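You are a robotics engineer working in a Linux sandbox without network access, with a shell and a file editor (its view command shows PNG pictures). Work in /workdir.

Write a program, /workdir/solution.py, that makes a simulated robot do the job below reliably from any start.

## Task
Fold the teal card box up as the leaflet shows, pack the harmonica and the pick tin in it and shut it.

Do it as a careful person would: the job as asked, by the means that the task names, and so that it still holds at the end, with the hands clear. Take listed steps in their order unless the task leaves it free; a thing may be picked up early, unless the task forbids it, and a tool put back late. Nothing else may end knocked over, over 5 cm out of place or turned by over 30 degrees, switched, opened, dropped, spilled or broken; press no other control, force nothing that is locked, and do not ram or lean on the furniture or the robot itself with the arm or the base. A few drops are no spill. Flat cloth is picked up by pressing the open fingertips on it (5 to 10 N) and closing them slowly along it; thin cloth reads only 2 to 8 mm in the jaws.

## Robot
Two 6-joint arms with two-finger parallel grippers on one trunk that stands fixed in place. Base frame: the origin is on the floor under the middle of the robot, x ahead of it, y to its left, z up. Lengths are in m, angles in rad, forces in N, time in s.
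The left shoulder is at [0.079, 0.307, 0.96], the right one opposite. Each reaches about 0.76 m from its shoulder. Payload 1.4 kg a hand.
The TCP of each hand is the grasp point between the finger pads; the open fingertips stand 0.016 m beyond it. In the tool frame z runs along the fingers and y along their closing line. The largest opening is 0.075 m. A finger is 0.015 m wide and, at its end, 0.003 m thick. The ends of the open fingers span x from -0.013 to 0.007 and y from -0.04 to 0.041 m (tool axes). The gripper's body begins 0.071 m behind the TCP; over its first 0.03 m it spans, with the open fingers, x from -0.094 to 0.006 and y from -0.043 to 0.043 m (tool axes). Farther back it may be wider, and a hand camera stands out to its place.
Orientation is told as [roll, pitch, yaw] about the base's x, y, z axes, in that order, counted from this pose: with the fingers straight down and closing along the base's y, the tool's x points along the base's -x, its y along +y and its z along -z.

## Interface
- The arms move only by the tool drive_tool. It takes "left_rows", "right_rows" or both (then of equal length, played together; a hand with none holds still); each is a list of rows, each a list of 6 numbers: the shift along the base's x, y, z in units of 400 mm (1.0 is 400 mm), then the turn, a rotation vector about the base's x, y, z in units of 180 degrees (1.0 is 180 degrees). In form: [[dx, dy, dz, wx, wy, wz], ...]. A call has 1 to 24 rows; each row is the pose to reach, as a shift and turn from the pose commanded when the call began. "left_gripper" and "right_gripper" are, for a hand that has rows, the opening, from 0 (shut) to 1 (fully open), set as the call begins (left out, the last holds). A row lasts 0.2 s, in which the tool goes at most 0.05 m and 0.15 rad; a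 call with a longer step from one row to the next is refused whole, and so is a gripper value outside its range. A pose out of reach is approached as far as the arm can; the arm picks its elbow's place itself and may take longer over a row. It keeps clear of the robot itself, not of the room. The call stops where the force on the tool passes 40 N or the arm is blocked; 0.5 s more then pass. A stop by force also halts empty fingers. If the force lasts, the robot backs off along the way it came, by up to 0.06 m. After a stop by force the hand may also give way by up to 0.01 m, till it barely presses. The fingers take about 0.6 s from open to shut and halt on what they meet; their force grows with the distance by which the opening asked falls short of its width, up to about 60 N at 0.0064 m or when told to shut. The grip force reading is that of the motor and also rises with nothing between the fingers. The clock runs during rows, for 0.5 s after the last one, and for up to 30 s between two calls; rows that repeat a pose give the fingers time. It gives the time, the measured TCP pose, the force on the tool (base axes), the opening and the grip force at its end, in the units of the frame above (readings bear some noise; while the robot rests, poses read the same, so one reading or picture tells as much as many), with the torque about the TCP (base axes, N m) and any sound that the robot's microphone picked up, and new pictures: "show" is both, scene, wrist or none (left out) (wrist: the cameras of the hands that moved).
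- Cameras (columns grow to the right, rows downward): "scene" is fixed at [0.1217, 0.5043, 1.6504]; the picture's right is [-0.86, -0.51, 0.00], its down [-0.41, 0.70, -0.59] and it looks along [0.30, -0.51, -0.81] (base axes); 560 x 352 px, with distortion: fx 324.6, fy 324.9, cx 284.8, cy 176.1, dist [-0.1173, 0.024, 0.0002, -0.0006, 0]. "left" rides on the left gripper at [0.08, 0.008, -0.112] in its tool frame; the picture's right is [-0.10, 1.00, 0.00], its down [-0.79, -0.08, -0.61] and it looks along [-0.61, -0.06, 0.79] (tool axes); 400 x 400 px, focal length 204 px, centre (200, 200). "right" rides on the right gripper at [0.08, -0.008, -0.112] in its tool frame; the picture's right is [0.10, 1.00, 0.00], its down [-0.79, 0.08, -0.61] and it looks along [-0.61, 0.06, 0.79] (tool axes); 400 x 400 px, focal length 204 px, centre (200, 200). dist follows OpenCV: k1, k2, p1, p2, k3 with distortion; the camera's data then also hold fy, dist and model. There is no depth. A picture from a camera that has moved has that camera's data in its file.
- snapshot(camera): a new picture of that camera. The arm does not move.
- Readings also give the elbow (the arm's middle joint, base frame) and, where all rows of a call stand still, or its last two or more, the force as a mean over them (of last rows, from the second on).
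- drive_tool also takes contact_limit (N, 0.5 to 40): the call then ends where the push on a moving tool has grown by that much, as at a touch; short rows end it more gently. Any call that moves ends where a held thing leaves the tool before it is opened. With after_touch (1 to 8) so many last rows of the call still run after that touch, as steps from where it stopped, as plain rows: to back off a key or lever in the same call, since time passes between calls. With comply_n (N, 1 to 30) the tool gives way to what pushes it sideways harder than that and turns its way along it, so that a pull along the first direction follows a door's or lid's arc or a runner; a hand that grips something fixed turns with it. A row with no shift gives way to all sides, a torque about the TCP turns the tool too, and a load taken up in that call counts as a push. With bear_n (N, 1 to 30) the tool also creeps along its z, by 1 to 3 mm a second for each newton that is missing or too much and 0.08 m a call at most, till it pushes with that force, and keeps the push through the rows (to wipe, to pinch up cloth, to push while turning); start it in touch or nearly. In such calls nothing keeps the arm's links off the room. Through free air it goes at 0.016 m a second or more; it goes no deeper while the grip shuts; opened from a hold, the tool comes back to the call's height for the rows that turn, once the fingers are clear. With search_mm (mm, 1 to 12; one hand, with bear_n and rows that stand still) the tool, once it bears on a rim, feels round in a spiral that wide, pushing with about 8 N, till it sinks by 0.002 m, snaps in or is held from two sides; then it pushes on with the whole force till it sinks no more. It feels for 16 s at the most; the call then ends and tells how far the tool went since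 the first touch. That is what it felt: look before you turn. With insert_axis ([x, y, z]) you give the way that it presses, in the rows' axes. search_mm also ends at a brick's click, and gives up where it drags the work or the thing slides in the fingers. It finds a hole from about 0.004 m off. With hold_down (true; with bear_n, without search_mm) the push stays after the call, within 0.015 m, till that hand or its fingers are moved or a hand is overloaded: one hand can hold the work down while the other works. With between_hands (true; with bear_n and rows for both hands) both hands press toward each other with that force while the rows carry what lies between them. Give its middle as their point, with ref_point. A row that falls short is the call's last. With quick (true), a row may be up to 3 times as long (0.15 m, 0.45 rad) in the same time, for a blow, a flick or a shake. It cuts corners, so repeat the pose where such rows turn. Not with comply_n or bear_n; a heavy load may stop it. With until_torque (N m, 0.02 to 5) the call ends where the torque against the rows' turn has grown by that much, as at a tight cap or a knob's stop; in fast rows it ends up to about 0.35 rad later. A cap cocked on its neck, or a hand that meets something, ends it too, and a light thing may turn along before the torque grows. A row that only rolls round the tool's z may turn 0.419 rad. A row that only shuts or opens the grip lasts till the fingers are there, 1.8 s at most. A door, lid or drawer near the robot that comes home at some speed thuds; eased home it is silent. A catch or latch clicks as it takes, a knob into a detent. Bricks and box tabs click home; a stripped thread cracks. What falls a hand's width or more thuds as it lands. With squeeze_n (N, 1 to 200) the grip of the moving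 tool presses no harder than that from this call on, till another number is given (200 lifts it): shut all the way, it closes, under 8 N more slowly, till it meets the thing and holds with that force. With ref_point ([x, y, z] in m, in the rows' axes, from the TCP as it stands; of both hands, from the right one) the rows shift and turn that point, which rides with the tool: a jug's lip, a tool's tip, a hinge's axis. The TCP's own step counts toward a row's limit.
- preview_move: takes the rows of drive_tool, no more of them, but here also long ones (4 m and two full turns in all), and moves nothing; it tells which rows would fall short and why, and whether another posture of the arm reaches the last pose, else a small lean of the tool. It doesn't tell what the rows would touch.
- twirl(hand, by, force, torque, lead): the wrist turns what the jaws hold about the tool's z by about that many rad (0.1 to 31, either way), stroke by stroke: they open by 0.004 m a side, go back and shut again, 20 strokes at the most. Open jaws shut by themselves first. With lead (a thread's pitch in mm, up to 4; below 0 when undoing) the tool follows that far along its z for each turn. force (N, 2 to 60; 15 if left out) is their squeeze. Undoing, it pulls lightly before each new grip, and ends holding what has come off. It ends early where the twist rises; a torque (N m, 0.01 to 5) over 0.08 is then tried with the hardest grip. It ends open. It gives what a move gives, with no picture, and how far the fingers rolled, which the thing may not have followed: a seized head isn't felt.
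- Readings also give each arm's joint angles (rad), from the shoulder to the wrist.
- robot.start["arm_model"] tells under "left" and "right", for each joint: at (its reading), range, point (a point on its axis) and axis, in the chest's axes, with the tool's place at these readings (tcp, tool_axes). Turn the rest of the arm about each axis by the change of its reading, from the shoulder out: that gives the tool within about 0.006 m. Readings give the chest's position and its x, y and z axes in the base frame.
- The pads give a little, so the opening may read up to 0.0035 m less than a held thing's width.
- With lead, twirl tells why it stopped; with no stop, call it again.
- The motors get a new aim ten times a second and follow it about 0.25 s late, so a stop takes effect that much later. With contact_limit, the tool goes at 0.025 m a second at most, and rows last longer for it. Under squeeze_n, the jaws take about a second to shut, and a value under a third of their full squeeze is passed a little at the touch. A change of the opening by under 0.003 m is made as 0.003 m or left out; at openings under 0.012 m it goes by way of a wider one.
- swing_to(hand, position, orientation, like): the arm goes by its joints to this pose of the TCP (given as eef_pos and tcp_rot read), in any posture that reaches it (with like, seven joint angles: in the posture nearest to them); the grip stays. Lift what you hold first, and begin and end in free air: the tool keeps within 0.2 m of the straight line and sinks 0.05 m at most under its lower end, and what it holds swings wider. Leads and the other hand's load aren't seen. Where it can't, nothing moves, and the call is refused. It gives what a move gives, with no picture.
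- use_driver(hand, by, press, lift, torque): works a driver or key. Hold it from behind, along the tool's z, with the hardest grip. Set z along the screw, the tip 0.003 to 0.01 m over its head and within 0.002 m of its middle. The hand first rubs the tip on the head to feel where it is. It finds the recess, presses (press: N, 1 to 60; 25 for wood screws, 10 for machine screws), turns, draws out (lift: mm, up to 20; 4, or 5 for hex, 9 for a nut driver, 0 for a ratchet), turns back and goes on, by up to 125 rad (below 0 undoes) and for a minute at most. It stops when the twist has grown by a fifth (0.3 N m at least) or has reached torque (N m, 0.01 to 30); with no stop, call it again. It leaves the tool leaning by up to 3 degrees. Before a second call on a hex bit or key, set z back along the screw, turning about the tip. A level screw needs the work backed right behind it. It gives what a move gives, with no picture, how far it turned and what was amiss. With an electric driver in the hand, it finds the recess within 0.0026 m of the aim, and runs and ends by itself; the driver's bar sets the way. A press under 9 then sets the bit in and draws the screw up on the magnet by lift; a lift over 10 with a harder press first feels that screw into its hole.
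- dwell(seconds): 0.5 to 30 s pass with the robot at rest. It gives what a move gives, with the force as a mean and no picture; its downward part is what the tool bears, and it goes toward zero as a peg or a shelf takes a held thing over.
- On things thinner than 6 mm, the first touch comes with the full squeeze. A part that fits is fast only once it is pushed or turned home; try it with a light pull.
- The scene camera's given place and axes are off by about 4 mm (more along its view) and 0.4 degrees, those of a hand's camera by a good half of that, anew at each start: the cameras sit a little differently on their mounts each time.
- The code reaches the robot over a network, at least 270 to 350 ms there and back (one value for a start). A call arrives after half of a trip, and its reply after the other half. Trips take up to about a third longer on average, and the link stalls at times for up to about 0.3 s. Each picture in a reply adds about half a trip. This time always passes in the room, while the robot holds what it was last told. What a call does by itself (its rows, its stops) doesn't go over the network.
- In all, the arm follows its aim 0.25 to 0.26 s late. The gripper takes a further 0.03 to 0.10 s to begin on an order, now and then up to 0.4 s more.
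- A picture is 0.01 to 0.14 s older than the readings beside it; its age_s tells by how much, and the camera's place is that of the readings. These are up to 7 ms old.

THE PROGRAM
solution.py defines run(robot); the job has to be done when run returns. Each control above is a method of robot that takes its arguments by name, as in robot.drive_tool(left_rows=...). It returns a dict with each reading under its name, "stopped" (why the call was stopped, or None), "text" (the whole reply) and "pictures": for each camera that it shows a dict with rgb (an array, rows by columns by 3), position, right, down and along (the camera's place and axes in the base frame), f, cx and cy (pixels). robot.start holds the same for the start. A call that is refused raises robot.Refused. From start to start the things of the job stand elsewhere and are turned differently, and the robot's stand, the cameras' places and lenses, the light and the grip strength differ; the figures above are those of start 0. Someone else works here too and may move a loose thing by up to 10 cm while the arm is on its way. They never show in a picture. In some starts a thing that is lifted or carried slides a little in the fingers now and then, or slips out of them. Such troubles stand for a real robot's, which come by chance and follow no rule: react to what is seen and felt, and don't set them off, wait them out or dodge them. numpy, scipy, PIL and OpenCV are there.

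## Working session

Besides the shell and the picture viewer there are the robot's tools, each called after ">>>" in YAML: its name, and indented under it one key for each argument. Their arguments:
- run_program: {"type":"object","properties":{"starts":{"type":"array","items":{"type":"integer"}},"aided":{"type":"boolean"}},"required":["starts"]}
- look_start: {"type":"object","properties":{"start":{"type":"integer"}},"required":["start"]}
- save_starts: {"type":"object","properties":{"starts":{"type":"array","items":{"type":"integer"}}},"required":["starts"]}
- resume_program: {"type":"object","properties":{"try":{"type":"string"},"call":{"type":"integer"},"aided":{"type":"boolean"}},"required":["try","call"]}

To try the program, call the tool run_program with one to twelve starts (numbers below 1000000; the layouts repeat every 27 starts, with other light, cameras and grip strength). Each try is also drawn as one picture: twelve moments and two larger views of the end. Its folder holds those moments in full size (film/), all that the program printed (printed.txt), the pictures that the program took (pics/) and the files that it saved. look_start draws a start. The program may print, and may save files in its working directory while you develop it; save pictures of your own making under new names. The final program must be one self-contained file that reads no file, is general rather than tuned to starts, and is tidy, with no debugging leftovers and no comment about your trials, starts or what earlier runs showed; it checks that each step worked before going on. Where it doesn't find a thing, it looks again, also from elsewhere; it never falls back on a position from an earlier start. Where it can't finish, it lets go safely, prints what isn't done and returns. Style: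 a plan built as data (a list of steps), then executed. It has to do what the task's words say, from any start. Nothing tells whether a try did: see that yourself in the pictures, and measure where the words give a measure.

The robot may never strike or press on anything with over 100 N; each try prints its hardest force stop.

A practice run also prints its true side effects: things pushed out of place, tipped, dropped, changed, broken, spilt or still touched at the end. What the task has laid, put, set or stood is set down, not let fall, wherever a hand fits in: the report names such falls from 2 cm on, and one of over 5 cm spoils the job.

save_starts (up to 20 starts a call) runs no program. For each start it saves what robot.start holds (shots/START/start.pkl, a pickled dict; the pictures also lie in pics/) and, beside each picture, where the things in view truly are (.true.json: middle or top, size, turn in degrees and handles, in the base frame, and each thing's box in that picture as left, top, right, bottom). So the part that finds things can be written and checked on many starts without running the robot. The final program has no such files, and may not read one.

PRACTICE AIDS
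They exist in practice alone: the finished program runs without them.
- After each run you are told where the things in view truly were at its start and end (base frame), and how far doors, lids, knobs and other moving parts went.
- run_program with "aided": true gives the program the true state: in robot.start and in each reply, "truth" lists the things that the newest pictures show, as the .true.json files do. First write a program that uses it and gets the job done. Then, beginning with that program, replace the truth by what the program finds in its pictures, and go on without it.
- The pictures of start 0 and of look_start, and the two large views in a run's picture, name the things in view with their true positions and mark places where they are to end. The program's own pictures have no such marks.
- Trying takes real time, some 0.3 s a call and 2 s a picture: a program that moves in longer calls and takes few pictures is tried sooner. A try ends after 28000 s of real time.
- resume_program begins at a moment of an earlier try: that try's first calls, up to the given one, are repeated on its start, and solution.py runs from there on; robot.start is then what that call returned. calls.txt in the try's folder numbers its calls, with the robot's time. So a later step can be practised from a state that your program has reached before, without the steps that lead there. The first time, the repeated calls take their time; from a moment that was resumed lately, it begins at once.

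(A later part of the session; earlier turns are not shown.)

```bash
cd /workdir; ls; ls v; wc -l v/*.py; cat v/mk; cat v/L
```

```text
__pycache__
pics
runs
shots
solution.py
start0
v
w
L
dev.py
mk
off.py
p1_arms.py
p2_card.py
p3_sight.py
p4_job.py
p5_steps.py
p6_plan.py
t1.py
  129 v/dev.py
   20 v/off.py
  289 v/p1_arms.py
   94 v/p2_card.py
  206 v/p3_sight.py
  156 v/p4_job.py
  481 v/p5_steps.py
   57 v/p6_plan.py
    6 v/t1.py
 1438 total
#!/bin/bash
cd /workdir; cat v/p[1-6]_*.py v/dev.py > solution.py; [ -f v/exp.py ] && cat v/exp.py >> solution.py; echo "CFG.update($1)" >> solution.py; python3 -m py_compile solution.py
#!/bin/bash
# L run [grep-pattern] : log of a run
for d in /workdir/runs/$1*; do echo "##### $d"; grep -E "${2:-.}" $d/log.txt | cut -c1-${3:-190}; done
```

```bash
cd /workdir/v; cat p1_arms.py
```

```text
"""Folds the teal card box as its leaflet shows, packs the harmonica and the pick tin, and shuts it.

The box frame has its origin on the table under the middle of the box's base, X toward its right
side and Y toward its lid. The steps give their ways in that frame, in mm, degrees and N. All else
is in the robot's base frame, in m and rad.
"""
import re
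from collections import namedtuple
from functools import partial

import cv2
import numpy as np
from scipy.ndimage import map_coordinates
from scipy.optimize import least_squares
from scipy.spatial.transform import Rotation

TABLE = 0.75
HANDS = ('left', 'right')
SIDE = {'left': -1, 'right': 1}
OTHER = {'left': 'right', 'right': 'left'}


class Hitch(Exception):
    """A step could not be carried through."""


# ---------------------------------------------------------------- geometry

def vec(values):
    return np.array(values, float)


def norm(v):
    return np.linalg.norm(v, axis=-1)


def unit(v):
    v = vec(v)
    return v / (norm(v)[..., None] + 1e-12)


def cos_sin(degrees):
    return np.cos(np.radians(degrees)), np.sin(np.radians(degrees))


def wrap(angle, period=360):
    return (angle + period / 2) % period - period / 2


def turn(rotation_vector):
    return cv2.Rodrigues(vec(rotation_vector))[0]


def turn_of(rot):
    return Rotation.from_matrix(rot).as_rotvec()


def rot_x(degrees):
    return turn([np.radians(degrees), 0, 0])


def rot_y(degrees):
    return turn([0, np.radians(degrees), 0])


def rot_z(degrees):
    return turn([0, 0, np.radians(degrees)])


def leaning(toward, degrees):
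    """The turn that tips the vertical toward a level direction."""
    return turn(unit([-toward[1], toward[0], 0]) * np.radians(degrees))


# ---------------------------------------------------------------- arms

JOINTS = [0, 1, 3, 4, 5, 6]
STIFFNESS = vec([80, 75, 75, 10.5, 10.3, 10.3])  # N m per rad
EASY_POSTURE = vec([0, 0.3, 1.6, 1.2, 1.57, 0])
LEAST_ELBOW_BEND = 0.72
MAX_OPENING = 0.075
DOWN = np.diag([-1.0, 1, -1])
TIP = vec([-0.002, 0, 0.016])
NO_FORCE = np.zeros(3)

# `spot`, a point in the tool's axes, is to be at `point` and to push with `force`.
Pose = namedtuple('Pose', 'point rot force spot', defaults=(NO_FORCE, TIP))


def fingertip(opening):
    """The tip of one finger at an opening from 0 to 1, whose sign picks the finger."""
    return TIP + [0, opening * MAX_OPENING / 2, 0]


def about(pose, spot):
    """The same pose, told by another spot of the tool."""
    return pose._replace(point=pose.point + pose.rot @ (spot - pose.spot), spot=spot)


def between(a, b, share):
    a = about(a, b.spot)
    rot = turn(turn_of(b.rot @ a.rot.T) * share) @ a.rot
    return Pose(a.point + (b.point - a.point) * share, rot, a.force + (b.force - a.force) * share, b.spot)


def rows_needed(a, b, step, turn_step):
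    push = norm(b.force - a.force)
    shift = max(norm(about(a, spot).point - about(b, spot).point) for spot in (b.spot, np.zeros(3)))
    angle = norm(turn_of(b.rot @ a.rot.T))
    return max(1, int(np.ceil(max((shift + push * 0.004) / step, (angle + push * 0.02) / turn_step))))


def read_pose(reading, hand):
    rot = Rotation.from_euler('xyz', reading[hand + '_tcp_rot']).as_matrix() @ DOWN
    return Pose(vec(reading[hand + '_eef_pos']), rot, spot=np.zeros(3))


def read_joints(reading, hand):
    return vec(reading[hand + '_joint angles'])[JOINTS]


class Arm:
    """One arm's kinematics, and what calibration has found out about it."""

    def __init__(self, model, chest):
        self.at = vec(model['at'])[JOINTS]
        self.low, self.high = (vec(model['range'])[JOINTS] + [0.03, -0.03]).T
        self.low[2] = LEAST_ELBOW_BEND
        self.pivots = vec(model['point'])[JOINTS] + chest
        self.axes = unit(model['axis'])[JOINTS]
        self.tcp = vec(model['tcp']) + chest
        self.tool = Rotation.from_matrix(vec(model['tool_axes']).T).as_matrix()
        self.offset = np.zeros(6)  # true joint angles less their readings
        self.mount = np.zeros(3)  # the hand camera's true place less the given one

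    def forward(self, joints, spot=np.zeros(3)):
        """The place of a spot of the tool, the tool's axes, and their Jacobian."""
        rot, shift, axes, pivots = np.eye(3), np.zeros(3), [], []
        for axis, pivot, angle in zip(self.axes, self.pivots, joints - self.at):
            axes.append(rot @ axis)
            pivots.append(rot @ pivot + shift)
            local = turn(axis * angle)
            rot, shift = rot @ local, shift + rot @ (pivot - local @ pivot)
        point = rot @ (self.tcp + self.tool @ spot) + shift
        return point, rot @ self.tool, np.r_[np.cross(axes, point - vec(pivots)).T, vec(axes).T]

    def solve(self, pose, joints=EASY_POSTURE):
        """Joint readings for a true pose, and by how much they miss it. The turn gives way first."""
        weight = vec([1, 1, 1, 0.04, 0.04, 0.04])
        for _ in range(80):
            point, rot, jacobian = self.forward(joints + self.offset, pose.spot)
            error = np.r_[pose.point - point, turn_of(pose.rot @ rot.T)] * weight
            jacobian *= weight[:, None]
            for _ in range(3):
                step = np.linalg.solve(jacobian.T @ jacobian + 1e-5 * np.eye(6), jacobian.T @ error)
                blocked = ((joints <= self.low) & (step < 0)) | ((joints >= self.high) & (step > 0))
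                if not blocked.any():
                    break
                jacobian[:, blocked] = 0
            if abs(step).max() < 2e-4:
                break
            joints = np.clip(joints + step * min(1, 0.25 / abs(step).max()), self.low, self.high)
        return joints, norm(error)

    def commands(self, poses, joints):
        """The TCP poses to command for true poses: they lead the soft joints by the force wanted."""
        result = []
        for pose in poses:
            joints, _ = self.solve(pose, np.clip(joints, self.low, self.high))
            lead = self.forward(joints, pose.spot)[2][:3].T @ pose.force / STIFFNESS
            point, rot, _ = self.forward(np.clip(joints + lead, self.low, self.high))
            result.append(Pose(point, rot, spot=np.zeros(3)))
        return result

    def correction(self, joints, offset):
        """The turn and shift from where the hand is read to where it is."""
        (point, rot, _), (true_point, true_rot, _) = self.forward(joints), self.forward(joints + offset)
        change = true_rot @ rot.T
        return change, true_point - change @ point


class Hands:
    """Moves both hands along ways given by true poses."""

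    def __init__(self, robot):
        self.robot, self.reading = robot, robot.start
        chest = vec(robot.start['chest position'])
        self.arm = {hand: Arm(robot.start['arm_model'][hand], chest) for hand in HANDS}
        self.command = {hand: read_pose(self.reading, hand) for hand in HANDS}
        self.aim = dict(self.command)
        self.adrift = set(HANDS)  # hands whose commanded pose is not known exactly
        self.clicks = 0

    def call(self, control, **arguments):
        self.reading = {**self.reading, **getattr(self.robot, control)(**arguments)}
        self.clicks += sum(line.count('click') for line in self.reading['text'].split('\n') if 'heard' in line)
        return self.reading

    def width(self, hand):
        return self.reading[hand + '_width']

    def true_pose(self, hand, spot=TIP):
        arm, pose = self.arm[hand], read_pose(self.reading, hand)
        change, shift = arm.correction(read_joints(self.reading, hand), arm.offset)
        return about(pose._replace(point=change @ pose.point + shift, rot=change @ pose.rot), spot)

    def swing(self, hand, pose):
        """Goes to a pose through free air; tells whether the robot would."""
        command, = self.arm[hand].commands([pose], EASY_POSTURE)
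        angles = Rotation.from_matrix(command.rot @ DOWN).as_euler('xyz')
        try:
            self.call('swing_to', hand=hand, position=command.point.tolist(), orientation=angles.tolist())
        except self.robot.Refused:
            return False
        self.command[hand], self.aim[hand] = command, pose
        self.adrift.discard(hand)
        if self.reading['stopped']:
            self.lose_track()
        return not self.reading['stopped']

    def lose_track(self):
        self.command = {hand: read_pose(self.reading, hand) for hand in HANDS}

    def move(self, ways, grips=None, step=0.03, hold=0, carrying=False):
        """Takes each hand straight from pose to pose of its way, the hands keeping pace."""
        rows = {hand: [] for hand in ways}
        for index in range(max(map(len, ways.values()))):
            goals = {hand: way[min(index, len(way) - 1)] for hand, way in ways.items()}
            count = max(rows_needed(self.aim[hand], goal, step, 0.135) for hand, goal in goals.items())
            for hand, goal in goals.items():
                rows[hand] += [between(self.aim[hand], goal, (k + 1) / count) for k in range(count)]
            self.aim.update(goals)
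        rows = {hand: poses + poses[-1:] * hold for hand, poses in rows.items()}
        rest = self.drive(rows, grips or {})
        if rest and not carrying:
            rest = self.drive({hand: rows.get(hand, [self.aim[hand]] * rest)[-rest:] for hand in HANDS}, grips or {})
        if rest:
            self.aim = {hand: self.true_pose(hand) for hand in HANDS}
            raise Hitch(self.reading['stopped'])

    def drive(self, rows, grips):
        """Sends rows of true poses; returns how many of them a stop has left undone."""
        commands = {hand: self.arm[hand].commands(poses, read_joints(self.reading, hand))
                    for hand, poses in rows.items()}
        total = len(next(iter(rows.values())))
        queue, last = [], dict(self.command)
        for index in range(total):
            count = max(rows_needed(last[hand], commands[hand][index], 0.049, 0.148) for hand in rows)
            for k in range(count):
                queue.append((index, {hand: between(last[hand], commands[hand][index], (k + 1) / count)
                                      for hand in rows}))
            last = queue[-1][1]
        for first in range(0, len(queue), 23):
            batch = queue[first:first + 23]
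            arguments = {hand + '_gripper': float(opening) for hand, opening in grips.items()}
            for hand in rows:
                start = self.command[hand]
                arguments[hand + '_rows'] = [
                    np.r_[(row[hand].point - start.point) / 0.4, turn_of(row[hand].rot @ start.rot.T) / np.pi].tolist()
                    for _, row in batch]
            reply = self.call('drive_tool', **arguments)
            self.command.update(batch[-1][1])
            if reply['stopped']:
                self.lose_track()
                row = re.search(r'stopped in row (\d+)', reply['text'])
                return total - batch[min(int(row[1]), len(batch)) - 1 if row else 0][0]
            for hand in rows:
                if hand + ' hand out of reach' in reply['text']:
                    self.command[hand] = read_pose(reply, hand)
                    self.adrift.add(hand)
        return 0

    def grip(self, grips, hold=3):
        self.move({hand: [self.aim[hand]] for hand in grips}, grips, hold=hold)

    def press_on(self, hand, pose, direction, most=10):
        """Pushes harder or softer along a direction until the hand's spot is level with the pose."""
        for _ in range(4):
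            short = (pose.point - self.true_pose(hand, pose.spot).point) @ direction
            if short < 0.0012:
                break
            along = direction @ self.arm[hand].forward(read_joints(self.reading, hand), pose.spot)[2][:3]
            force = self.aim[hand].force + direction * 0.9 * short / (along @ (along / STIFFNESS))
            self.move({hand: [pose._replace(force=force * min(1, most / norm(force)))]}, hold=1)

    def risen(self, hand, height=0.08):
        """The way that eases a hand's push and takes it straight up."""
        pose = about(self.aim[hand], TIP)._replace(force=NO_FORCE)
        return [pose, pose._replace(point=np.r_[pose.point[:2], max(pose.point[2], TABLE + height)])]
```

```bash
cd /workdir/v; cat p2_card.py p3_sight.py
```

```text
# ---------------------------------------------------------------- the card box

THICKNESS = 0.0016
Panel = namedtuple('Panel', 'parent crease axis outline')


def mirrored(outline):
    return [(-x, y) for x, y in outline[::-1]]


def across(half):
    return half + mirrored(half)


SIDE_WALL = [(86.5, -53.3), (134, -53.3), (134, 53.3), (86.5, 53.3)]
FRONT_EAR = [(89, -53.3), (89, -111.6), (122.3, -111.6), (132.2, -92), (132.2, -53.3)]
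BACK_EAR = [(89, 53.3), (131.8, 53.3), (131.8, 87.4), (122.1, 106.5), (89, 106.5)]
WING = [(82, 108), (90, 110), (99.5, 117.9), (109.4, 130.7), (120.8, 151.8), (120.8, 184.2), (82, 200.2)]
PANELS = {
    'base': Panel(None, (0, 0), (1, 0), across([(86.5, -56.5), (86.5, 56.7)])),
    'right side': Panel('base', (86.5, 0), (0, -1), SIDE_WALL),
    'left side': Panel('base', (-86.5, 0), (0, 1), mirrored(SIDE_WALL)),
    'right front ear': Panel('right side', (110, -53.3), (-1, 0), FRONT_EAR),
    'left front ear': Panel('left side', (-110, -53.3), (-1, 0), mirrored(FRONT_EAR)),
    'right back ear': Panel('right side', (110, 53.3), (1, 0), BACK_EAR),
    'left back ear': Panel('left side', (-110, 53.3), (1, 0), mirrored(BACK_EAR)),
    'front wall': Panel('base', (0, -56.5), (-1, 0), across([(87, -103.8), (87, -56.5)])),
    'wall top': Panel('front wall', (0, -103.8), (-1, 0), across([(84.5, -110.5), (84.5, -103.8)])),
    'inner wall': Panel('wall top', (0, -110.5), (-1, 0), across([(81.5, -155.5), (84.4, -110.5)])),
    'back wall': Panel('base', (0, 56.7), (1, 0), across([(87, 56.7), (87, 103.6)])),
    'lid': Panel('back wall', (0, 103.6), (1, 0), across([(83, 103.6), (83, 206.8)])),
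    'lid flap': Panel('lid', (0, 206.8), (1, 0), across([(77.3, 206.8), (65.6, 245.2)])),
    'right lid wing': Panel('lid', (82, 155), (0, -1), WING),
    'left lid wing': Panel('lid', (-82, 155), (0, 1), mirrored(WING)),
}
NAMES = list(PANELS)
BLANK_MIDDLE = vec([0, 0.044, 0])

# The box's state is a vector: x, y, yaw, and then the angle of each panel's crease.
SLOT = {name: 2 + index for index, name in enumerate(NAMES) if index}


def flat_blank(x, y, yaw):
    return np.r_[x, y, yaw, np.zeros(len(SLOT))]


def panel_frames(state):
    """The turn and shift of each panel from its place in the flat blank."""
    rots, shifts = [turn([0, 0, state[2]])], [vec([state[0], state[1], TABLE + THICKNESS / 2])]
    for name in NAMES[1:]:
        panel = PANELS[name]
        parent, crease = NAMES.index(panel.parent), vec([*panel.crease, 0]) / 1000
        local = turn(vec([*panel.axis, 0]) * state[SLOT[name]])
        rots.append(rots[parent] @ local)
        shifts.append(shifts[parent] + rots[parent] @ (crease - local @ crease))
    return vec(rots), vec(shifts)


def placed(frames, points, owners):
    return np.einsum('nij,nj->ni', frames[0][owners], points) + frames[1][owners]


def sample_edges():
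    """Points along all panels' outlines, their outward normals, their panels, and the panels' bounds."""
    points, normals, owners, bounds = [], [], [], []
    for index, name in enumerate(NAMES):
        outline, lines = vec(PANELS[name].outline) / 1000, []
        for a, b in zip(outline, np.roll(outline, -1, 0)):
            normal = unit([b[1] - a[1], a[0] - b[0]])
            lines.append([*normal, normal @ a])
            for x, y in np.linspace(a, b, max(1, int(norm(b - a) / 0.004)) + 2)[1:-1]:
                if name == 'inner wall' and normal[1] < -0.99:
                    y = -0.1574 if 0.032 < abs(x) < 0.064 else -0.1544  # the two tabs
                points.append([x, y, 0])
                normals.append([*normal, 0])
                owners.append(index)
        bounds.append(vec(lines))
    return vec(points), vec(normals), np.array(owners), bounds


EDGE, EDGE_NORMAL, EDGE_OWNER, BOUNDS = sample_edges()


def cast(frames, origin, rays):
    """The distance along each ray to each panel, infinite where it misses."""
    distances = np.full((len(rays), len(NAMES)), np.inf)
    for index, (rot, shift, bounds) in enumerate(zip(*frames, BOUNDS)):
        start, local = (origin - shift) @ rot, rays @ rot
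        length = -start[2] / np.where(abs(local[:, 2]) < 1e-9, 1e-9, local[:, 2])
        inside = ((start[:2] + local[:, :2] * length[:, None]) @ bounds[:, :2].T < bounds[:, 2] + 3e-4).all(1)
        distances[inside & (length > 0), index] = length[inside & (length > 0)]
    return distances


# ---------------------------------------------------------------- pictures

def cuboid(xs, ys, zs):
    return vec([(x, y, z) for x in xs for y in ys for z in zs]) / 1000


def hand_hulls(width):
    """Convex pieces that cover a gripper, in its tool axes."""
    half = width * 500
    hulls = [cuboid((-90, 6), (-41, 41), (-71, -100)), cuboid((-75, -12), (-31, 31), (-105, -250))]
    for sign in (1, -1):
        cuts = [cuboid((back, 6), (sign * half, sign * (half + thick)), (z,))
                for back, thick, z in ((-10, 3, 16), (-24, 9, -15), (-45, 21, -48), (-85, 23, -71))]
        hulls += [np.r_[a, b] for a, b in zip(cuts, cuts[1:])]
        hulls.append(cuboid((-85, 6), (0, sign * (half + 23)), (-71, -80)))
    return hulls


CAMERA_HULLS = [cuboid((68, 92), (-20, 20), (-124, -100)),
                np.r_[cuboid((70, 78), (-12, 12), (-118, -110)), cuboid((-14, -12), (-5, 5), (-140, -130))]]
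Camera = namedtuple('Camera', 'place axes')


def sample(image, pixels):
    return map_coordinates(image, [pixels[..., 1] - 0.5, pixels[..., 0] - 0.5], order=1, cval=np.nan)


class View:
    """A picture, where it was taken from, and which of its pixels the robot hides."""

    def __init__(self, name, picture, reading):
        self.name, self.picture, self.reading = name, picture, reading
        axes = np.c_[picture['right'], picture['down'], picture['along']]
        self.given = self.camera = Camera(vec(picture['position']), Rotation.from_matrix(axes).as_matrix())
        self.rgb = rgb = picture['rgb'].astype('f4')
        teal = (rgb[..., 1:].mean(-1) - rgb[..., 0]) / (rgb.mean(-1) + 20)
        self.teal = cv2.GaussianBlur(teal, (0, 0), 0.6)
        self.light = cv2.GaussianBlur(np.log(rgb[..., 1:].mean(-1) + 8), (0, 0), 0.6)
        self.hidden = np.maximum(*[self.arm_mask(hand) for hand in HANDS]).astype('f4')

    def arm_mask(self, hand):
        pose, own = read_pose(self.reading, hand), hand == self.name
        hulls = hand_hulls(self.reading[hand + '_width']) + ([] if own else CAMERA_HULLS)
        hulls = [hull @ pose.rot.T + pose.point for hull in hulls]
        if not own:
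            joints = [pose.point + pose.rot @ [-0.044, 0, -0.24], vec(self.reading[hand + '_elbow']),
                      vec([0.07, -0.3 * SIDE[hand], 0.93])]
            link = cuboid(*[(-45, 45)] * 3)
            hulls += [np.r_[a + link, b + link] for a, b in zip(joints, joints[1:])]
        mask = np.zeros(self.teal.shape, 'u1')
        for hull in hulls:
            depth = (hull - self.given.place) @ self.given.axes[:, 2] - 0.01
            front, behind = hull[depth >= 0], hull[depth < 0]
            share = depth[depth >= 0, None] / (depth[depth >= 0, None] - depth[depth < 0])
            cut = front[:, None] + (behind - front[:, None]) * share[..., None]
            if len(front):
                pixels = np.clip(self.project(np.r_[front, cut.reshape(-1, 3)], self.given), -8000, 8000)
                cv2.fillConvexPoly(mask, cv2.convexHull(np.round(pixels).astype(np.int32)), 1)
        margin = 9 if own else 5 if self.name == 'scene' else 19
        return cv2.dilate(mask, np.ones((margin, margin), 'u1'))

    def project(self, points, camera=None):
        camera, picture = camera or self.camera, self.picture
        local = (points - camera.place) @ camera.axes
        plane = local[..., :2] / np.maximum(local[..., 2:], 1e-3)
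        if 'dist' in picture:
            k1, k2, _, _, k3 = picture['dist']
            square = np.minimum((plane ** 2).sum(-1, keepdims=True), 2)
            plane = plane * (1 + k1 * square + k2 * square ** 2 + k3 * square ** 3)
        return plane * [picture['f'], picture.get('fy', picture['f'])] + [picture['cx'], picture['cy']]

    def at(self, image, pixels):
        """An image's values at pixels; NaN outside it and where the robot is in the way."""
        return np.where(sample(self.hidden, pixels) == 0, sample(image, pixels), np.nan)

    def nudged(self, change):
        """The camera shifted by change[:3] and turned by change[3:], a hand's about its fingertips."""
        place, axes = self.camera
        centre, rot = place + axes[:, 2] * self.lever(), turn(change[3:])
        return Camera(centre + rot @ (place - centre) + change[:3], rot @ axes)

    def lever(self):
        return 0 if self.name == 'scene' else 0.14


# ---------------------------------------------------------------- finding the box

TEAL = 0.2
Edges = namedtuple('Edges', 'points owners pixels normals against_card')


def search(views, state, span, turns):
    """The state with the box shifted and turned to where the views show the most of it as teal."""
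    grid, rim = 0.005, 56
    inner = (EDGE - 0.004 * EDGE_NORMAL)[::3]
    points = placed(panel_frames(np.r_[0, 0, 0, state[3:]]), inner, EDGE_OWNER[::3])
    levels = np.round((points[:, 2] - TABLE) / 0.008).astype(int)
    reach = int(span / grid)
    cells = np.mgrid[-reach - rim:reach + rim + 1, -reach - rim:reach + rim + 1].transpose(1, 2, 0)
    maps = {}
    for level in set(levels):
        plane = np.dstack([state[:2] + cells * grid, np.full(cells.shape[:2], TABLE + level * 0.008)])
        maps[level] = sum(np.nan_to_num(np.clip((view.at(view.teal, view.project(plane)) - TEAL) * 12, -1.5, 1))
                          for view in views).astype('f4')
    best, size = (-np.inf, state), 2 * reach + 1
    for yaw in state[2] + np.radians(turns):
        corners = np.round(points @ turn([0, 0, yaw])[:2].T / grid).astype(int) + rim
        score = sum(maps[level][i:i + size, j:j + size] for level, (i, j) in zip(levels, corners))
        if score.max() > best[0]:
            shift = (vec(np.unravel_index(score.argmax(), score.shape)) - reach) * grid
            best = score.max(), np.r_[state[:2] + shift, yaw, state[3:]]
    return best[1]


def visible_edges(state, view, camera):
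    """The edge samples that should show in a view."""
    frames = rots, _ = panel_frames(state)
    outward, face = np.einsum('nij,nj->ni', rots[EDGE_OWNER], EDGE_NORMAL), rots[EDGE_OWNER, :, 2]
    sight = placed(frames, EDGE, EDGE_OWNER) - camera.place
    distance, rays = norm(sight), unit(sight)
    facing = (rays * face).sum(1)
    local = EDGE - np.outer(np.sign(facing), [0, 0, THICKNESS / 2])
    points, tangent = placed(frames, local, EDGE_OWNER), np.cross(face, outward)
    pixels = view.project(points, camera)
    normals = unit((view.project(points + tangent / 1000, camera) - pixels)[:, ::-1] * [1, -1])
    normals *= np.sign(((view.project(points + outward / 1000, camera) - pixels) * normals).sum(1))[:, None]
    inside = (pixels > 3).all(1) & (pixels < vec(view.teal.shape[::-1]) - 3).all(1)
    k = np.flatnonzero(inside & (sample(view.hidden, pixels) == 0) & (abs(facing) > 0.12))
    aside = unit(np.cross(tangent[k], rays[k]))
    aside *= np.sign((aside * outward[k]).sum(1))[:, None] / view.picture['f']
    within, near, far = [cast(frames, camera.place, rays[k] + aside * pixel) for pixel in (-1, 1.5, 3)]
    beyond = np.minimum(near, far)
    within[np.arange(len(k)), EDGE_OWNER[k]] = beyond[np.arange(len(k)), EDGE_OWNER[k]] = np.inf
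    gap = beyond.min(1) - distance[k]
    flush = (abs((rots[beyond.argmin(1), :, 2] * face[k]).sum(1)) > 0.93) & (gap < 0.012)
    keep = (within.min(1) > distance[k] - 0.0015) & ~flush & (gap > -0.012)
    k = k[keep]
    return Edges(local[k], EDGE_OWNER[k], pixels[k], normals[k], np.isfinite(gap[keep]))


def match(view, edges, reach):
    """How far along its normal each edge sample finds an edge in the picture, and how clearly."""
    steps = np.arange(-reach - 1, reach + 1.01, 0.25)
    pixels = edges.pixels[:, None] + edges.normals[:, None] * steps[:, None]
    teal, light = view.at(view.teal, pixels), sample(view.light, pixels)
    border = (teal[:, :-8] - teal[:, 8:]) / 0.3 * (teal[:, :-8] > 0.15)
    shade = abs(light[:, :-8] - light[:, 8:]) / 0.25 * (np.minimum(teal[:, :-8], teal[:, 8:]) > TEAL)
    strength = np.nan_to_num(np.where(edges.against_card[:, None], np.fmax(border, shade), border))
    steps = steps[4:-4]
    best = (strength * np.exp(-0.5 * (steps / (1.2 * reach)) ** 2)).argmax(1)
    weight = np.clip((strength[np.arange(len(best)), best] - 0.3) / 0.4, 0, 1) * (best > 0) * (best < len(steps) - 1)
    return steps[best], weight


def best_shift(view, edges, reach):
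    """The shift in the picture that lays the box's silhouette best on the teal in it."""
    pixels, normals = edges.pixels[~edges.against_card][::2], edges.normals[~edges.against_card][::2]
    teal = cv2.GaussianBlur(np.clip(view.teal / 0.35, 0, 1), (0, 0), 2)
    shifts = np.mgrid[-reach:reach + 1:2, -reach:reach + 1:2].reshape(2, -1).T[:, None]
    score = np.nansum(view.at(teal, pixels + shifts - 5 * normals) - view.at(teal, pixels + shifts + 5 * normals), 1)
    return shifts[(score * (1 - 0.1 * (norm(shifts[:, 0]) / reach) ** 2)).argmax(), 0]


Fit = namedtuple('Fit', 'state cameras information seen found')


def fit(views, state, spread, camera_spread, reaches, slide=0):
    """Fits the box's state and the views' cameras to the edges in the pictures.

    The spreads tell how far each may be off. The result counts, for each panel, the edge samples
    that should show and those that were found in place.
    """
    size = len(state)
    prior = np.r_[state, np.zeros(6 * len(views))]
    stiffness = np.r_[spread, np.tile(np.repeat(camera_spread, 3), len(views))] ** -2.0
    guess = prior.copy()
    for reach in reaches:
        parts = []
        nearby = [panel_frames(guess[:size] + change) for change in np.r_[np.zeros((1, size)), np.eye(size) * 1e-5]]
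        for index, view in enumerate(views):
            first = size + 6 * index
            change = guess[first:first + 6]
            camera = view.nudged(change)
            edges = visible_edges(guess[:size], view, camera)
            shift = best_shift(view, edges, slide) if slide else np.zeros(2)
            offsets, weights = match(view, edges._replace(pixels=edges.pixels + shift), reach)
            points = [placed(frames, edges.points, edges.owners) for frames in nearby]
            moved = ([view.project(p, camera) for p in points[1:]]
                     + [view.project(points[0], view.nudged(change + e)) for e in np.eye(6) * 1e-5])
            jacobian = np.zeros((len(offsets), len(guess)))
            jacobian[:, np.r_[:size, first:first + 6]] = ((vec(moved) - edges.pixels) * edges.normals).sum(2).T / 1e-5
            parts.append((offsets + edges.normals @ shift, weights * np.where(edges.against_card, 0.5, 1),
                          jacobian, edges.owners))
        offsets, weights, jacobian, owners = [np.concatenate(part) for part in zip(*parts)]
        step = np.zeros(len(guess))
        for scale in np.geomspace(reach + slide, max(0.6, reach / 5), 7):
            robust = weights / (1 + ((offsets - jacobian @ step) / scale) ** 2) / max(1.5, scale) ** 2
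            information = jacobian.T @ (jacobian * robust[:, None]) + np.diag(stiffness)
            step = np.linalg.solve(information, jacobian.T @ (robust * offsets) - (guess - prior) * stiffness)
        guess, slide = guess + step, 0
    in_place = (weights > 0) & (abs(offsets - jacobian @ step) < 1.5)
    cameras = [view.nudged(change) for view, change in zip(views, guess[size:].reshape(-1, 6))]
    counts = [np.bincount(chosen, minlength=len(NAMES)) for chosen in (owners, owners[in_place])]
    return Fit(guess[:size], cameras, information, *counts)
```

```bash
cd /workdir/v; cat p4_job.py p6_plan.py dev.py off.py
```

```text
# ---------------------------------------------------------------- what the robot knows

def level_tool(heading):
    """Fingers straight down, the hand's camera standing out toward a heading."""
    c, s = cos_sin(heading)
    return vec([[c, s, 0], [s, -c, 0], [0, 0, -1]])


def tool(hand, lean=0, to=0, roll=0):
    """A hand's orientation in the box frame.

    Its camera stands toward the bearing `roll` and its wrist leans toward the bearing `to`.
    Bearing 0 is the box's front, and 90 the hand's own side.
    """
    return leaning(rot_z(to * SIDE[hand]) @ [0, -1, 0], lean) @ level_tool(roll * SIDE[hand] - 90)


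def on_table(xy, height=0):
    return vec([xy[0], xy[1], TABLE + height])


FACING = rot_z(-90)  # the box frame's axes when the box's front faces the robot
SURVEY = {hand: Pose(on_table((0.41, -0.2 * SIDE[hand]), 0.22), FACING @ tool(hand, 5, 0, 10)) for hand in HANDS}
ASIDE = {hand: Pose(on_table((0.32, -0.34 * SIDE[hand]), 0.18), DOWN) for hand in HANDS}
# lean, to, roll, and the fingertips' place: ahead of the box, to the hand's side of it, above it
CALIBRATION = [(15, 40, 0, -40, 20, 95), (25, 70, 60, 0, 50, 75), (25, 60, 110, 0, 50, 65),
               (30, 90, 30, -40, 60, 105), (8, 40, 60, -40, 70, 65), (20, 20, -50, -50, 10, 75)]


class Job(Hands):
    """The hands, together with what the cameras have shown of the box and the things."""

    def __init__(self, robot):
        super().__init__(robot)
        self.box = None
        self.things = {}
        self.scene_change = np.zeros(6)

    def angle(self, panel):
        return np.degrees(self.box[SLOT[panel]])

    def expect(self, angles):
        for panel, angle in angles.items():
            self.box[SLOT[panel]] = np.radians(angle)

    def axes(self):
        return turn([0, 0, self.box[2]])

    def at(self, x, y, z, rot, force=NO_FORCE, spot=TIP):
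        """The pose that is given in the box frame."""
        axes = self.axes()
        return Pose(on_table(self.box) + axes @ [x, y, z] / 1000, axes @ rot, axes @ force, spot)

    def in_box(self, point):
        return (point - on_table(self.box)) @ self.axes() * 1000

    def tip(self, hand, spot=TIP):
        return self.in_box(self.true_pose(hand, spot).point)

    def go(self, hand, *way, grip=None, **options):
        self.move({hand: way}, None if grip is None else {hand: grip}, **options)

    def corrected(self, view, offset, mount):
        """A hand camera's true pose, by its arm's joint offsets and its place on the mount."""
        change, shift = self.arm[view.name].correction(read_joints(view.reading, view.name), offset)
        place = view.given.place + read_pose(view.reading, view.name).rot @ mount
        return Camera(change @ place + shift, change @ view.given.axes)

    def correct(self, view):
        if view.name == 'scene':
            view.camera = Camera(view.given.place + self.scene_change[:3], turn(self.scene_change[3:]) @ view.given.axes)
        else:
            view.camera = self.corrected(view, self.arm[view.name].offset, self.arm[view.name].mount)
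        return view

    def view(self, camera):
        return self.correct(View(camera, self.call('snapshot', camera=camera)['pictures'][camera], self.reading))

    def survey(self):
        """Pictures of the whole table, from both hands and from the fixed camera."""
        for hand in HANDS:
            self.swing(hand, SURVEY[hand])
        self.grip(dict.fromkeys(HANDS, 0), hold=1)
        return [self.view(camera) for camera in (*HANDS, 'scene')]

    def calibration_views(self):
        views, centre = [], np.clip(self.box[:2], (0.41, -0.05), (0.45, 0.05))
        for hand in HANDS:
            self.swing(OTHER[hand], ASIDE[OTHER[hand]])
            for lean, to, roll, ahead, aside, above in CALIBRATION:
                point = on_table(centre + vec([ahead, -aside * SIDE[hand]]) / 1000, above / 1000)
                if self.swing(hand, Pose(point, FACING @ tool(hand, lean, to, roll))):
                    views.append(self.view(hand))
        self.swing('right', ASIDE['right'])
        return views + [self.view('scene')]

    def calibrate(self, views):
        """Finds the arms' joint offsets and the flat blank's place together; tells the views that fit."""
        for rough in (True, False):
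            sightings = []
            for view in map(self.correct, views):
                state = search([view], self.box, 0.04, range(-9, 10, 3)) if rough else self.box
                result = fit([view], state, np.full(len(state), 1e-6), (0.012, 0.06), (12, 8, 5, 3, 2)[not rough:])
                if result.found.sum() > max(60, 0.7 * result.seen.sum()):
                    slack = np.repeat((1e-4, 1e-4) if view.name == 'scene' else (0.0016, 0.005), 3)
                    covariance = np.linalg.inv(result.information[-6:, -6:] * 4) + np.diag(slack ** 2)
                    sightings.append((view, state, result.cameras[0], np.linalg.cholesky(np.linalg.inv(covariance)).T))
            start = self.box[:3].copy()
            spread = np.r_[0.05, 0.05, 0.1, ([0.025] * 6 + [0.0025] * 3) * 2, [0.003] * 3, [0.005] * 3]

            def adopt(unknowns):
                self.box[:3] = start + unknowns[:3]
                for hand, part in zip(HANDS, unknowns[3:21].reshape(2, 9)):
                    self.arm[hand].offset, self.arm[hand].mount = part[:6], part[6:]
                self.scene_change = unknowns[21:]

            def misfit(unknowns):
                adopt(unknowns)
                errors = [unknowns / spread]
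                for view, state, seen, weight in sightings:
                    change, camera = turn([0, 0, self.box[2] - state[2]]), self.correct(view).camera
                    place, axes = change @ (seen.place - on_table(state)) + on_table(self.box), change @ seen.axes
                    shift = camera.place - place + (camera.axes[:, 2] - axes[:, 2]) * view.lever()
                    errors.append(weight @ np.r_[shift, turn_of(camera.axes @ axes.T)])
                return np.concatenate(errors)

            adopt(least_squares(misfit, np.zeros(len(spread)), x_scale=0.01, loss='soft_l1', f_scale=2).x)
        self.aim = {hand: self.true_pose(hand) for hand in HANDS}
        return [view.name for view, *_ in sightings]

    def stand_back(self, height=130):
        """Takes both hands to where their cameras see the box from either side."""
        poses = {hand: Pose(on_table(self.box[:2] + (0.01, -0.14 * SIDE[hand]), height / 1000),
                            FACING @ tool(hand, 12, 80, 60)) for hand in HANDS}
        self.move({hand: [poses[hand]] for hand in HANDS}, dict.fromkeys(HANDS, 0), step=0.045)
        for hand in sorted(self.adrift):
            self.swing(hand, poses[hand])

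    def look(self, loose=(), height=130):
        self.stand_back(height)
        self.track([self.view(hand) for hand in HANDS], loose)

    def track(self, views, loose):
        pass

    def let_go(self):
        """Eases off, opens the fingers and takes both hands up."""
        for attempt in (partial(self.move, {hand: self.risen(hand)[:1] for hand in HANDS}),
                        partial(self.grip, {hand: min(1, self.width(hand) / MAX_OPENING + 0.35) for hand in HANDS}),
                        partial(self.move, {hand: self.risen(hand, 0.13) for hand in HANDS})):
            try:
                attempt()
            except (Hitch, self.robot.Refused):
                self.adrift.update(HANDS)


# ---------------------------------------------------------------- the plan

Step = namedtuple('Step', 'name act is_done tries', defaults=(3,))


def folded(panels, least, most=180):
    return lambda job: all(least <= job.angle(panel) <= most for panel in panels)


def is_clear(job, name):
    return clearance(job, name, job.things[name]) > 0.015


PLAN = [
    Step('find the blank', find_blank, lambda job: job.box is not None),
    Step('find the things to pack', find_things, lambda job: len(job.things) == len(KINDS)),
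    *[Step(f'clear the {name} away', partial(set_aside, name=name), partial(is_clear, name=name)) for name in KINDS],
    Step('lay the blank in place', slide_blank, partial(lies_at, place=WORK_PLACE), 12),
    *[Step(f'fold the {hand} side up', partial(fold_side, hand=hand), folded([hand + ' side'], 78), 4)
      for hand in HANDS],
    *[Step(f'fold the {hand} ears in', partial(fold_ears, hand=hand), lambda job, hand=hand: not open_ears(job, hand))
      for hand in HANDS],
    Step('start the front wall', start_front_wall, folded(['front wall'], 15)),
    Step('roll the front wall over and lock it', roll_front_wall, folded(FRONT, 80, 100)),
    Step('fold the back wall up', start_back_wall, folded(['back wall'], 18)),
    *[Step(f'fold the {hand} wing', partial(fold_wing, hand=hand), folded([hand + ' lid wing'], 89)) for hand in HANDS],
    Step('fold the lid flap', fold_flap, folded(['lid flap'], 45)),
    *[Step(f'pack the {name}', partial(pack, name=name), partial(is_packed, name=name), 4) for name in KINDS],
    Step('turn the box', partial(move_box, place=SHUT_PLACE), partial(lies_at, place=SHUT_PLACE)),
    Step('shut the lid', shut_lid, folded(['lid', 'back wall'], 82, 100)),
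]


def carry_out(job, step):
    """Tries a step until its check holds; tells whether it does."""
    for _ in range(step.tries):
        if step.is_done(job):
            return True
        try:
            step.act(job)
        except (Hitch, job.robot.Refused) as trouble:
            print(f'{step.name}: {trouble}')
            job.let_go()
            job.look(list(SLOT))
    return step.is_done(job)


def run(robot):
    job = Job(robot)
    for index, step in enumerate(PLAN):
        if not carry_out(job, step):
            job.let_go()
            print('Not done:', '; '.join(rest.name for rest in PLAN[index:]))
            return
    print('The box is folded, packed and shut.')


# ================================================================ development only
import pickle, time, os, traceback
from scipy.spatial import ConvexHull
np.set_printoptions(precision=3,suppress=True,linewidth=200)
CFG=dict(resume=None,stop=None,use_truth=False,item_truth=False,check=True,only=None,spy=False)
_log=open('log.txt','w'); REC=[]; N=[0]; STEP=['']
def say(*a): print(*a,file=_log,flush=True)
def short(n): return ''.join(w[0] for w in n.split())
def fmt(v): return ','.join(f'{a:.0f}' for a in v)
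_call=Hands.call
def call(self,control,**k):
    try: o=_call(self,control,**k)
    except self.robot.Refused as e: say('  REFUSED',control,str(e)[:300]); raise
    N[0]+=1
    if control=='snapshot': return o
    extra=[l for l in o['text'].split('\n') if not l.startswith(('left','right','chest','time:','stops so far')) or 'out of reach' in l]
    m=f"#{N[0]} {o['time']:.0f}s "
    for h in HANDS:
        if h+'_rows' in k or k.get('hand')==h:
            if self.box is None or control!='drive_tool': m+=f"{control[:5]} {h[0]} {fmt(self.true_pose(h).point*1e3)} "
            else: a=self.aim[h]; m+=f"{h[0]} {fmt(self.tip(h,a.spot))} aim {fmt(self.in_box(a.point))} f {fmt(a.force@self.axes())} w{o[h+'_width']*1e3:.1f} | "
    say(m,*extra); return o
Hands.call=call
_view=Job.view
def view(self,c):
    V=_view(self,c); V.truth={t['name']:t for t in self.reading.get('truth',[])}; V.n=N[0]
    REC.append(dict(kind='view',n=N[0],step=STEP[0],name=c,picture=V.picture,reading={k:v for k,v in V.reading.items() if k not in('pictures','truth','text','arm_model')},camera=tuple(V.camera),truth=V.truth,box=None if self.box is None else self.box.copy()))
    return V
Job.view=view
def true_state(self,views):
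    T={}; s=self.box.copy()
    for V in views: T.update(V.truth)
    b=T.get('teal card box')
    if b: s[:2]=b['centre'][:2]; s[2]+=np.radians(wrap(b['yaw']-np.degrees(s[2])))
    known=[]
    for n in SLOT:
        if 'teal card box '+n in T: s[SLOT[n]]=np.radians(T['teal card box '+n]['now']); known.append(n)
    return s,known,b
def show_state(s,known=SLOT): return f'({s[0]*1e3:.0f},{s[1]*1e3:.0f},{np.degrees(s[2]):.1f}) '+' '.join(f'{short(n)}={np.degrees(s[SLOT[n]]):.0f}' for n in known if abs(s[SLOT[n]])>.03)
_track=Job.track
def track(self,views,loose,*a,**k):
    prior=self.box.copy(); t=time.time(); r=_track(self,views,loose,*a,**k); t=time.time()-t
    REC.append(dict(kind='track',ns=[V.n for V in views],prior=prior,loose=list(loose),step=STEP[0],args=(a,k),result=self.box.copy()))
    if any(V.truth for V in views):
        s,known,b=true_state(self,views); d=self.box-s
        say('   TRUE',show_state(s,known),'' if b is None else f"tilt {b['tilt']}" if b['tilt'] else '','' if b else 'NOBOX')
        say(f'   err ({d[0]*1e3:.1f},{d[1]*1e3:.1f},{np.degrees(d[2]):.1f})',*[f'{short(n)}{np.degrees(d[SLOT[n]]):+.0f}' for n in known if abs(d[SLOT[n]])>.05],f'[{t:.1f}s]',r if r is not None else '')
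        if CFG['use_truth']: self.box=s
    else: say('   SEEN',show_state(self.box),f'[{t:.1f}s]',r if r is not None else '')
    return r
Job.track=track
_cal=Job.calibrate
def calibrate(self,views):
    t=time.time(); r=_cal(self,views); say('calibrated',len(r),'of',len(views),show_state(self.box),f'[{time.time()-t:.1f}s]')
    for h in HANDS: say('  ',h,np.round(np.degrees(self.arm[h].offset),1),np.round(self.arm[h].mount*1e3,1))
    if views[0].truth: s=true_state(self,views[-4:])[0]; say('   err',np.round((self.box-s)[:3]*[1e3,1e3,57.3],1))
    return r
Job.calibrate=calibrate
def find_truth(self,name,near=None):
    for c in (KINDS[name].hand,'scene',OTHER[KINDS[name].hand]):
        t=self.view(c).truth.get(name)
        if t: self.things[name]=Thing(vec(t['centre'][:2]),t['yaw']); say('   ITEM',name,t['centre'],t['yaw'],t['tilt'],'in box',fmt(self.in_box(vec(t['centre'])))); return
    say('   ITEM unseen',name)
    if near is None: raise Hitch('unseen')
_HC={}
def hand_geo(w):
    k=round(w*1e3)
    if k not in _HC:
        P=[]; E=[]
        for h in hand_hulls(k*1e-3)+CAMERA_HULLS:
            c=ConvexHull(h); E.append(c.equations)
            for tri in c.simplices:
                for a,b in ((0,1),(1,2),(0,2)): P.append(np.linspace(h[tri[a]],h[tri[b]],5))
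        _HC[k]=(np.unique(np.round(np.concatenate(P),4),axis=0),E)
    return _HC[k]
def hull_dist(P,pose,w):
    L=(P-pose.point)@pose.rot; return min((L@e[:,:3].T+e[:,3]).max(1).min() for e in hand_geo(w)[1])
_drive=Hands.drive
def drive(self,rows,grips):
    if CFG['check'] and self.box is not None:
        W={h:grips[h]*.075 if h in grips else self.width(h) for h in HANDS}; n=len(next(iter(rows.values()))); idx=sorted(set(list(range(0,n,3))+[n-1])); worst=(1,0); msg={}
        C={h:self.arm[h].commands([rows[h][i] for i in idx],read_joints(self.reading,h)) if h in rows else [self.command[h]]*len(idx) for h in HANDS}
        for j,i in enumerate(idx):
            a,b=C['left'][j],C['right'][j]
            if norm(a.point-b.point)<.25: worst=min(worst,(min(hull_dist(hand_geo(W['left'])[0]@a.rot.T+a.point,b,W['right']),hull_dist(hand_geo(W['right'])[0]@b.rot.T+b.point,a,W['left'])),i))
            for h in rows:
                p=about(rows[h][i],np.zeros(3)); G=hand_geo(W[h])[0]; low=(G[G[:,2]<0]@p.rot.T+p.point)[:,2].min()-TABLE
                if low<.002: msg[h+' table']=f'{low*1e3:.0f}@{i}'
                c,wr=p.point+p.rot@[.08,0,-.112],p.point+p.rot@[-.044,0,-.24]
                if c[0]<.19 or wr[0]<.19: msg[h+' body']=f'{c[0]:.2f},{wr[0]:.2f}@{i}'
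                q,e=self.arm[h].solve(rows[h][i],np.clip(read_joints(self.reading,h),self.arm[h].low,self.arm[h].high))
                if e>.002: msg[h+' reach']=f'{e*1e3:.0f}@{i}/{n} {np.round(q,2)}'
        if worst[0]<.022: msg['hands']=f'{worst[0]*1e3:.0f}@{worst[1]}/{n}'
        if msg: say('  !!',msg)
    r=_drive(self,rows,grips)
    if CFG['spy'] and any(k in STEP[0] for k in CFG['spy']):
        V=[self.view(h) for h in rows]; s,known,b=true_state(self,V); say('      spy',show_state(s,[n for n in known if abs(s[SLOT[n]]-self.box[SLOT[n]])>.04]),b and b['tilt'] or '')
    return r
Hands.drive=drive
def dump(job,index):
    d={k:v for k,v in job.__dict__.items() if k not in('robot','reading','arm','aim','command','things')}
    d['arm']={h:a.__dict__ for h,a in job.arm.items()}
    for k in('aim','command','things'): d[k]={h:tuple(p) for h,p in getattr(job,k).items()}
    pickle.dump((index,N[0],d),open(f'state_{N[0]}.pkl','wb'))
def load(robot,f):
    index,N[0],d=pickle.load(open(f,'rb')); job=Job.__new__(Job); job.__dict__.update(d); job.robot=robot; job.reading=robot.start
    job.arm={h:Arm.__new__(Arm) for h in HANDS}
    for h in HANDS: job.arm[h].__dict__.update(d['arm'][h])
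    for k,c in(('aim',Pose),('command',Pose),('things',Thing)): setattr(job,k,{h:c(*p) for h,p in d[k].items()})
    return index,job
def run(robot):
    if CFG['item_truth']: Job.find=find_truth
    t0=time.time()
    first,job=load(robot,CFG['resume']) if CFG['resume'] else (0,Job(robot))
    try:
        if CFG['only']: return CFG['only'](job)
        for index,step in list(enumerate(PLAN))[first:]:
            if CFG['stop'] and CFG['stop'] in step.name: break
            STEP[0]=step.name; act=step.act
            def act(job,act=act): dump(job,index); say(f'== [{N[0]}] {step.name} (real {time.time()-t0:.0f}s)'); act(job)
            if not carry_out(job,step._replace(act=act,tries=min(step.tries,CFG.get('tries',99)) if step.tries<9 else step.tries)): say('FAILED',step.name); print('FAILED',step.name); job.let_go(); break
        else: say('ALL DONE'); print('ALL DONE')
        dump(job,index)
    except Exception: say(traceback.format_exc()); raise
    finally: pickle.dump(REC,open('rec.pkl','wb')); say(f'real {time.time()-t0:.0f}s')
import builtins
def print(*a): say('PRINT',*a); builtins.print(*a)
import pickle,json,glob,sys,time,os
exec(''.join(open(f).read() for f in sorted(glob.glob('/workdir/v/p[1-6]_*.py'))))
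np.set_printoptions(precision=3,suppress=True,linewidth=220)
def shot_truth(s):
    T={}
    for f in glob.glob(f'/workdir/shots/{s}/pics/*.true.json'):
        for t in json.load(open(f))['things']: T[t['name']]=t
    return T
def draw(view,state,cam=None,sc=2):
    cam=cam or view.camera; im=cv2.resize(view.picture['rgb'][...,::-1],None,fx=sc,fy=sc,interpolation=cv2.INTER_CUBIC)
    e=visible_edges(state,view,cam); s,w=match(view,e,3)
    cv2.drawContours(im,[(c*sc).astype(np.int32) for c in cv2.findContours(view.hidden.astype('u1'),cv2.RETR_LIST,cv2.CHAIN_APPROX_SIMPLE)[0]],-1,(255,0,0),1)
    for q,b,g in zip(e.pixels,e.against_card,(w>0)&(abs(s)<1.5)): cv2.circle(im,tuple(int(a) for a in q*sc),1,((255,255,255) if b else (0,255,255)) if g else (0,0,255),-1)
    return im if view.name=='scene' else im[::-1,::-1].copy()
def mont(ims,cols,f='/workdir/v/m.png'):
    H=max(i.shape[0] for i in ims); W=max(i.shape[1] for i in ims)
    ims=[cv2.copyMakeBorder(i,0,H-i.shape[0],0,W-i.shape[1],0) for i in ims]
    while len(ims)%cols: ims.append(ims[0]*0)
    cv2.imwrite(f,np.vstack([np.hstack(ims[i:i+cols]) for i in range(0,len(ims),cols)]))
def label(im,t): cv2.putText(im,str(t),(3,14),0,.5,(0,255,255),1); return im
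```

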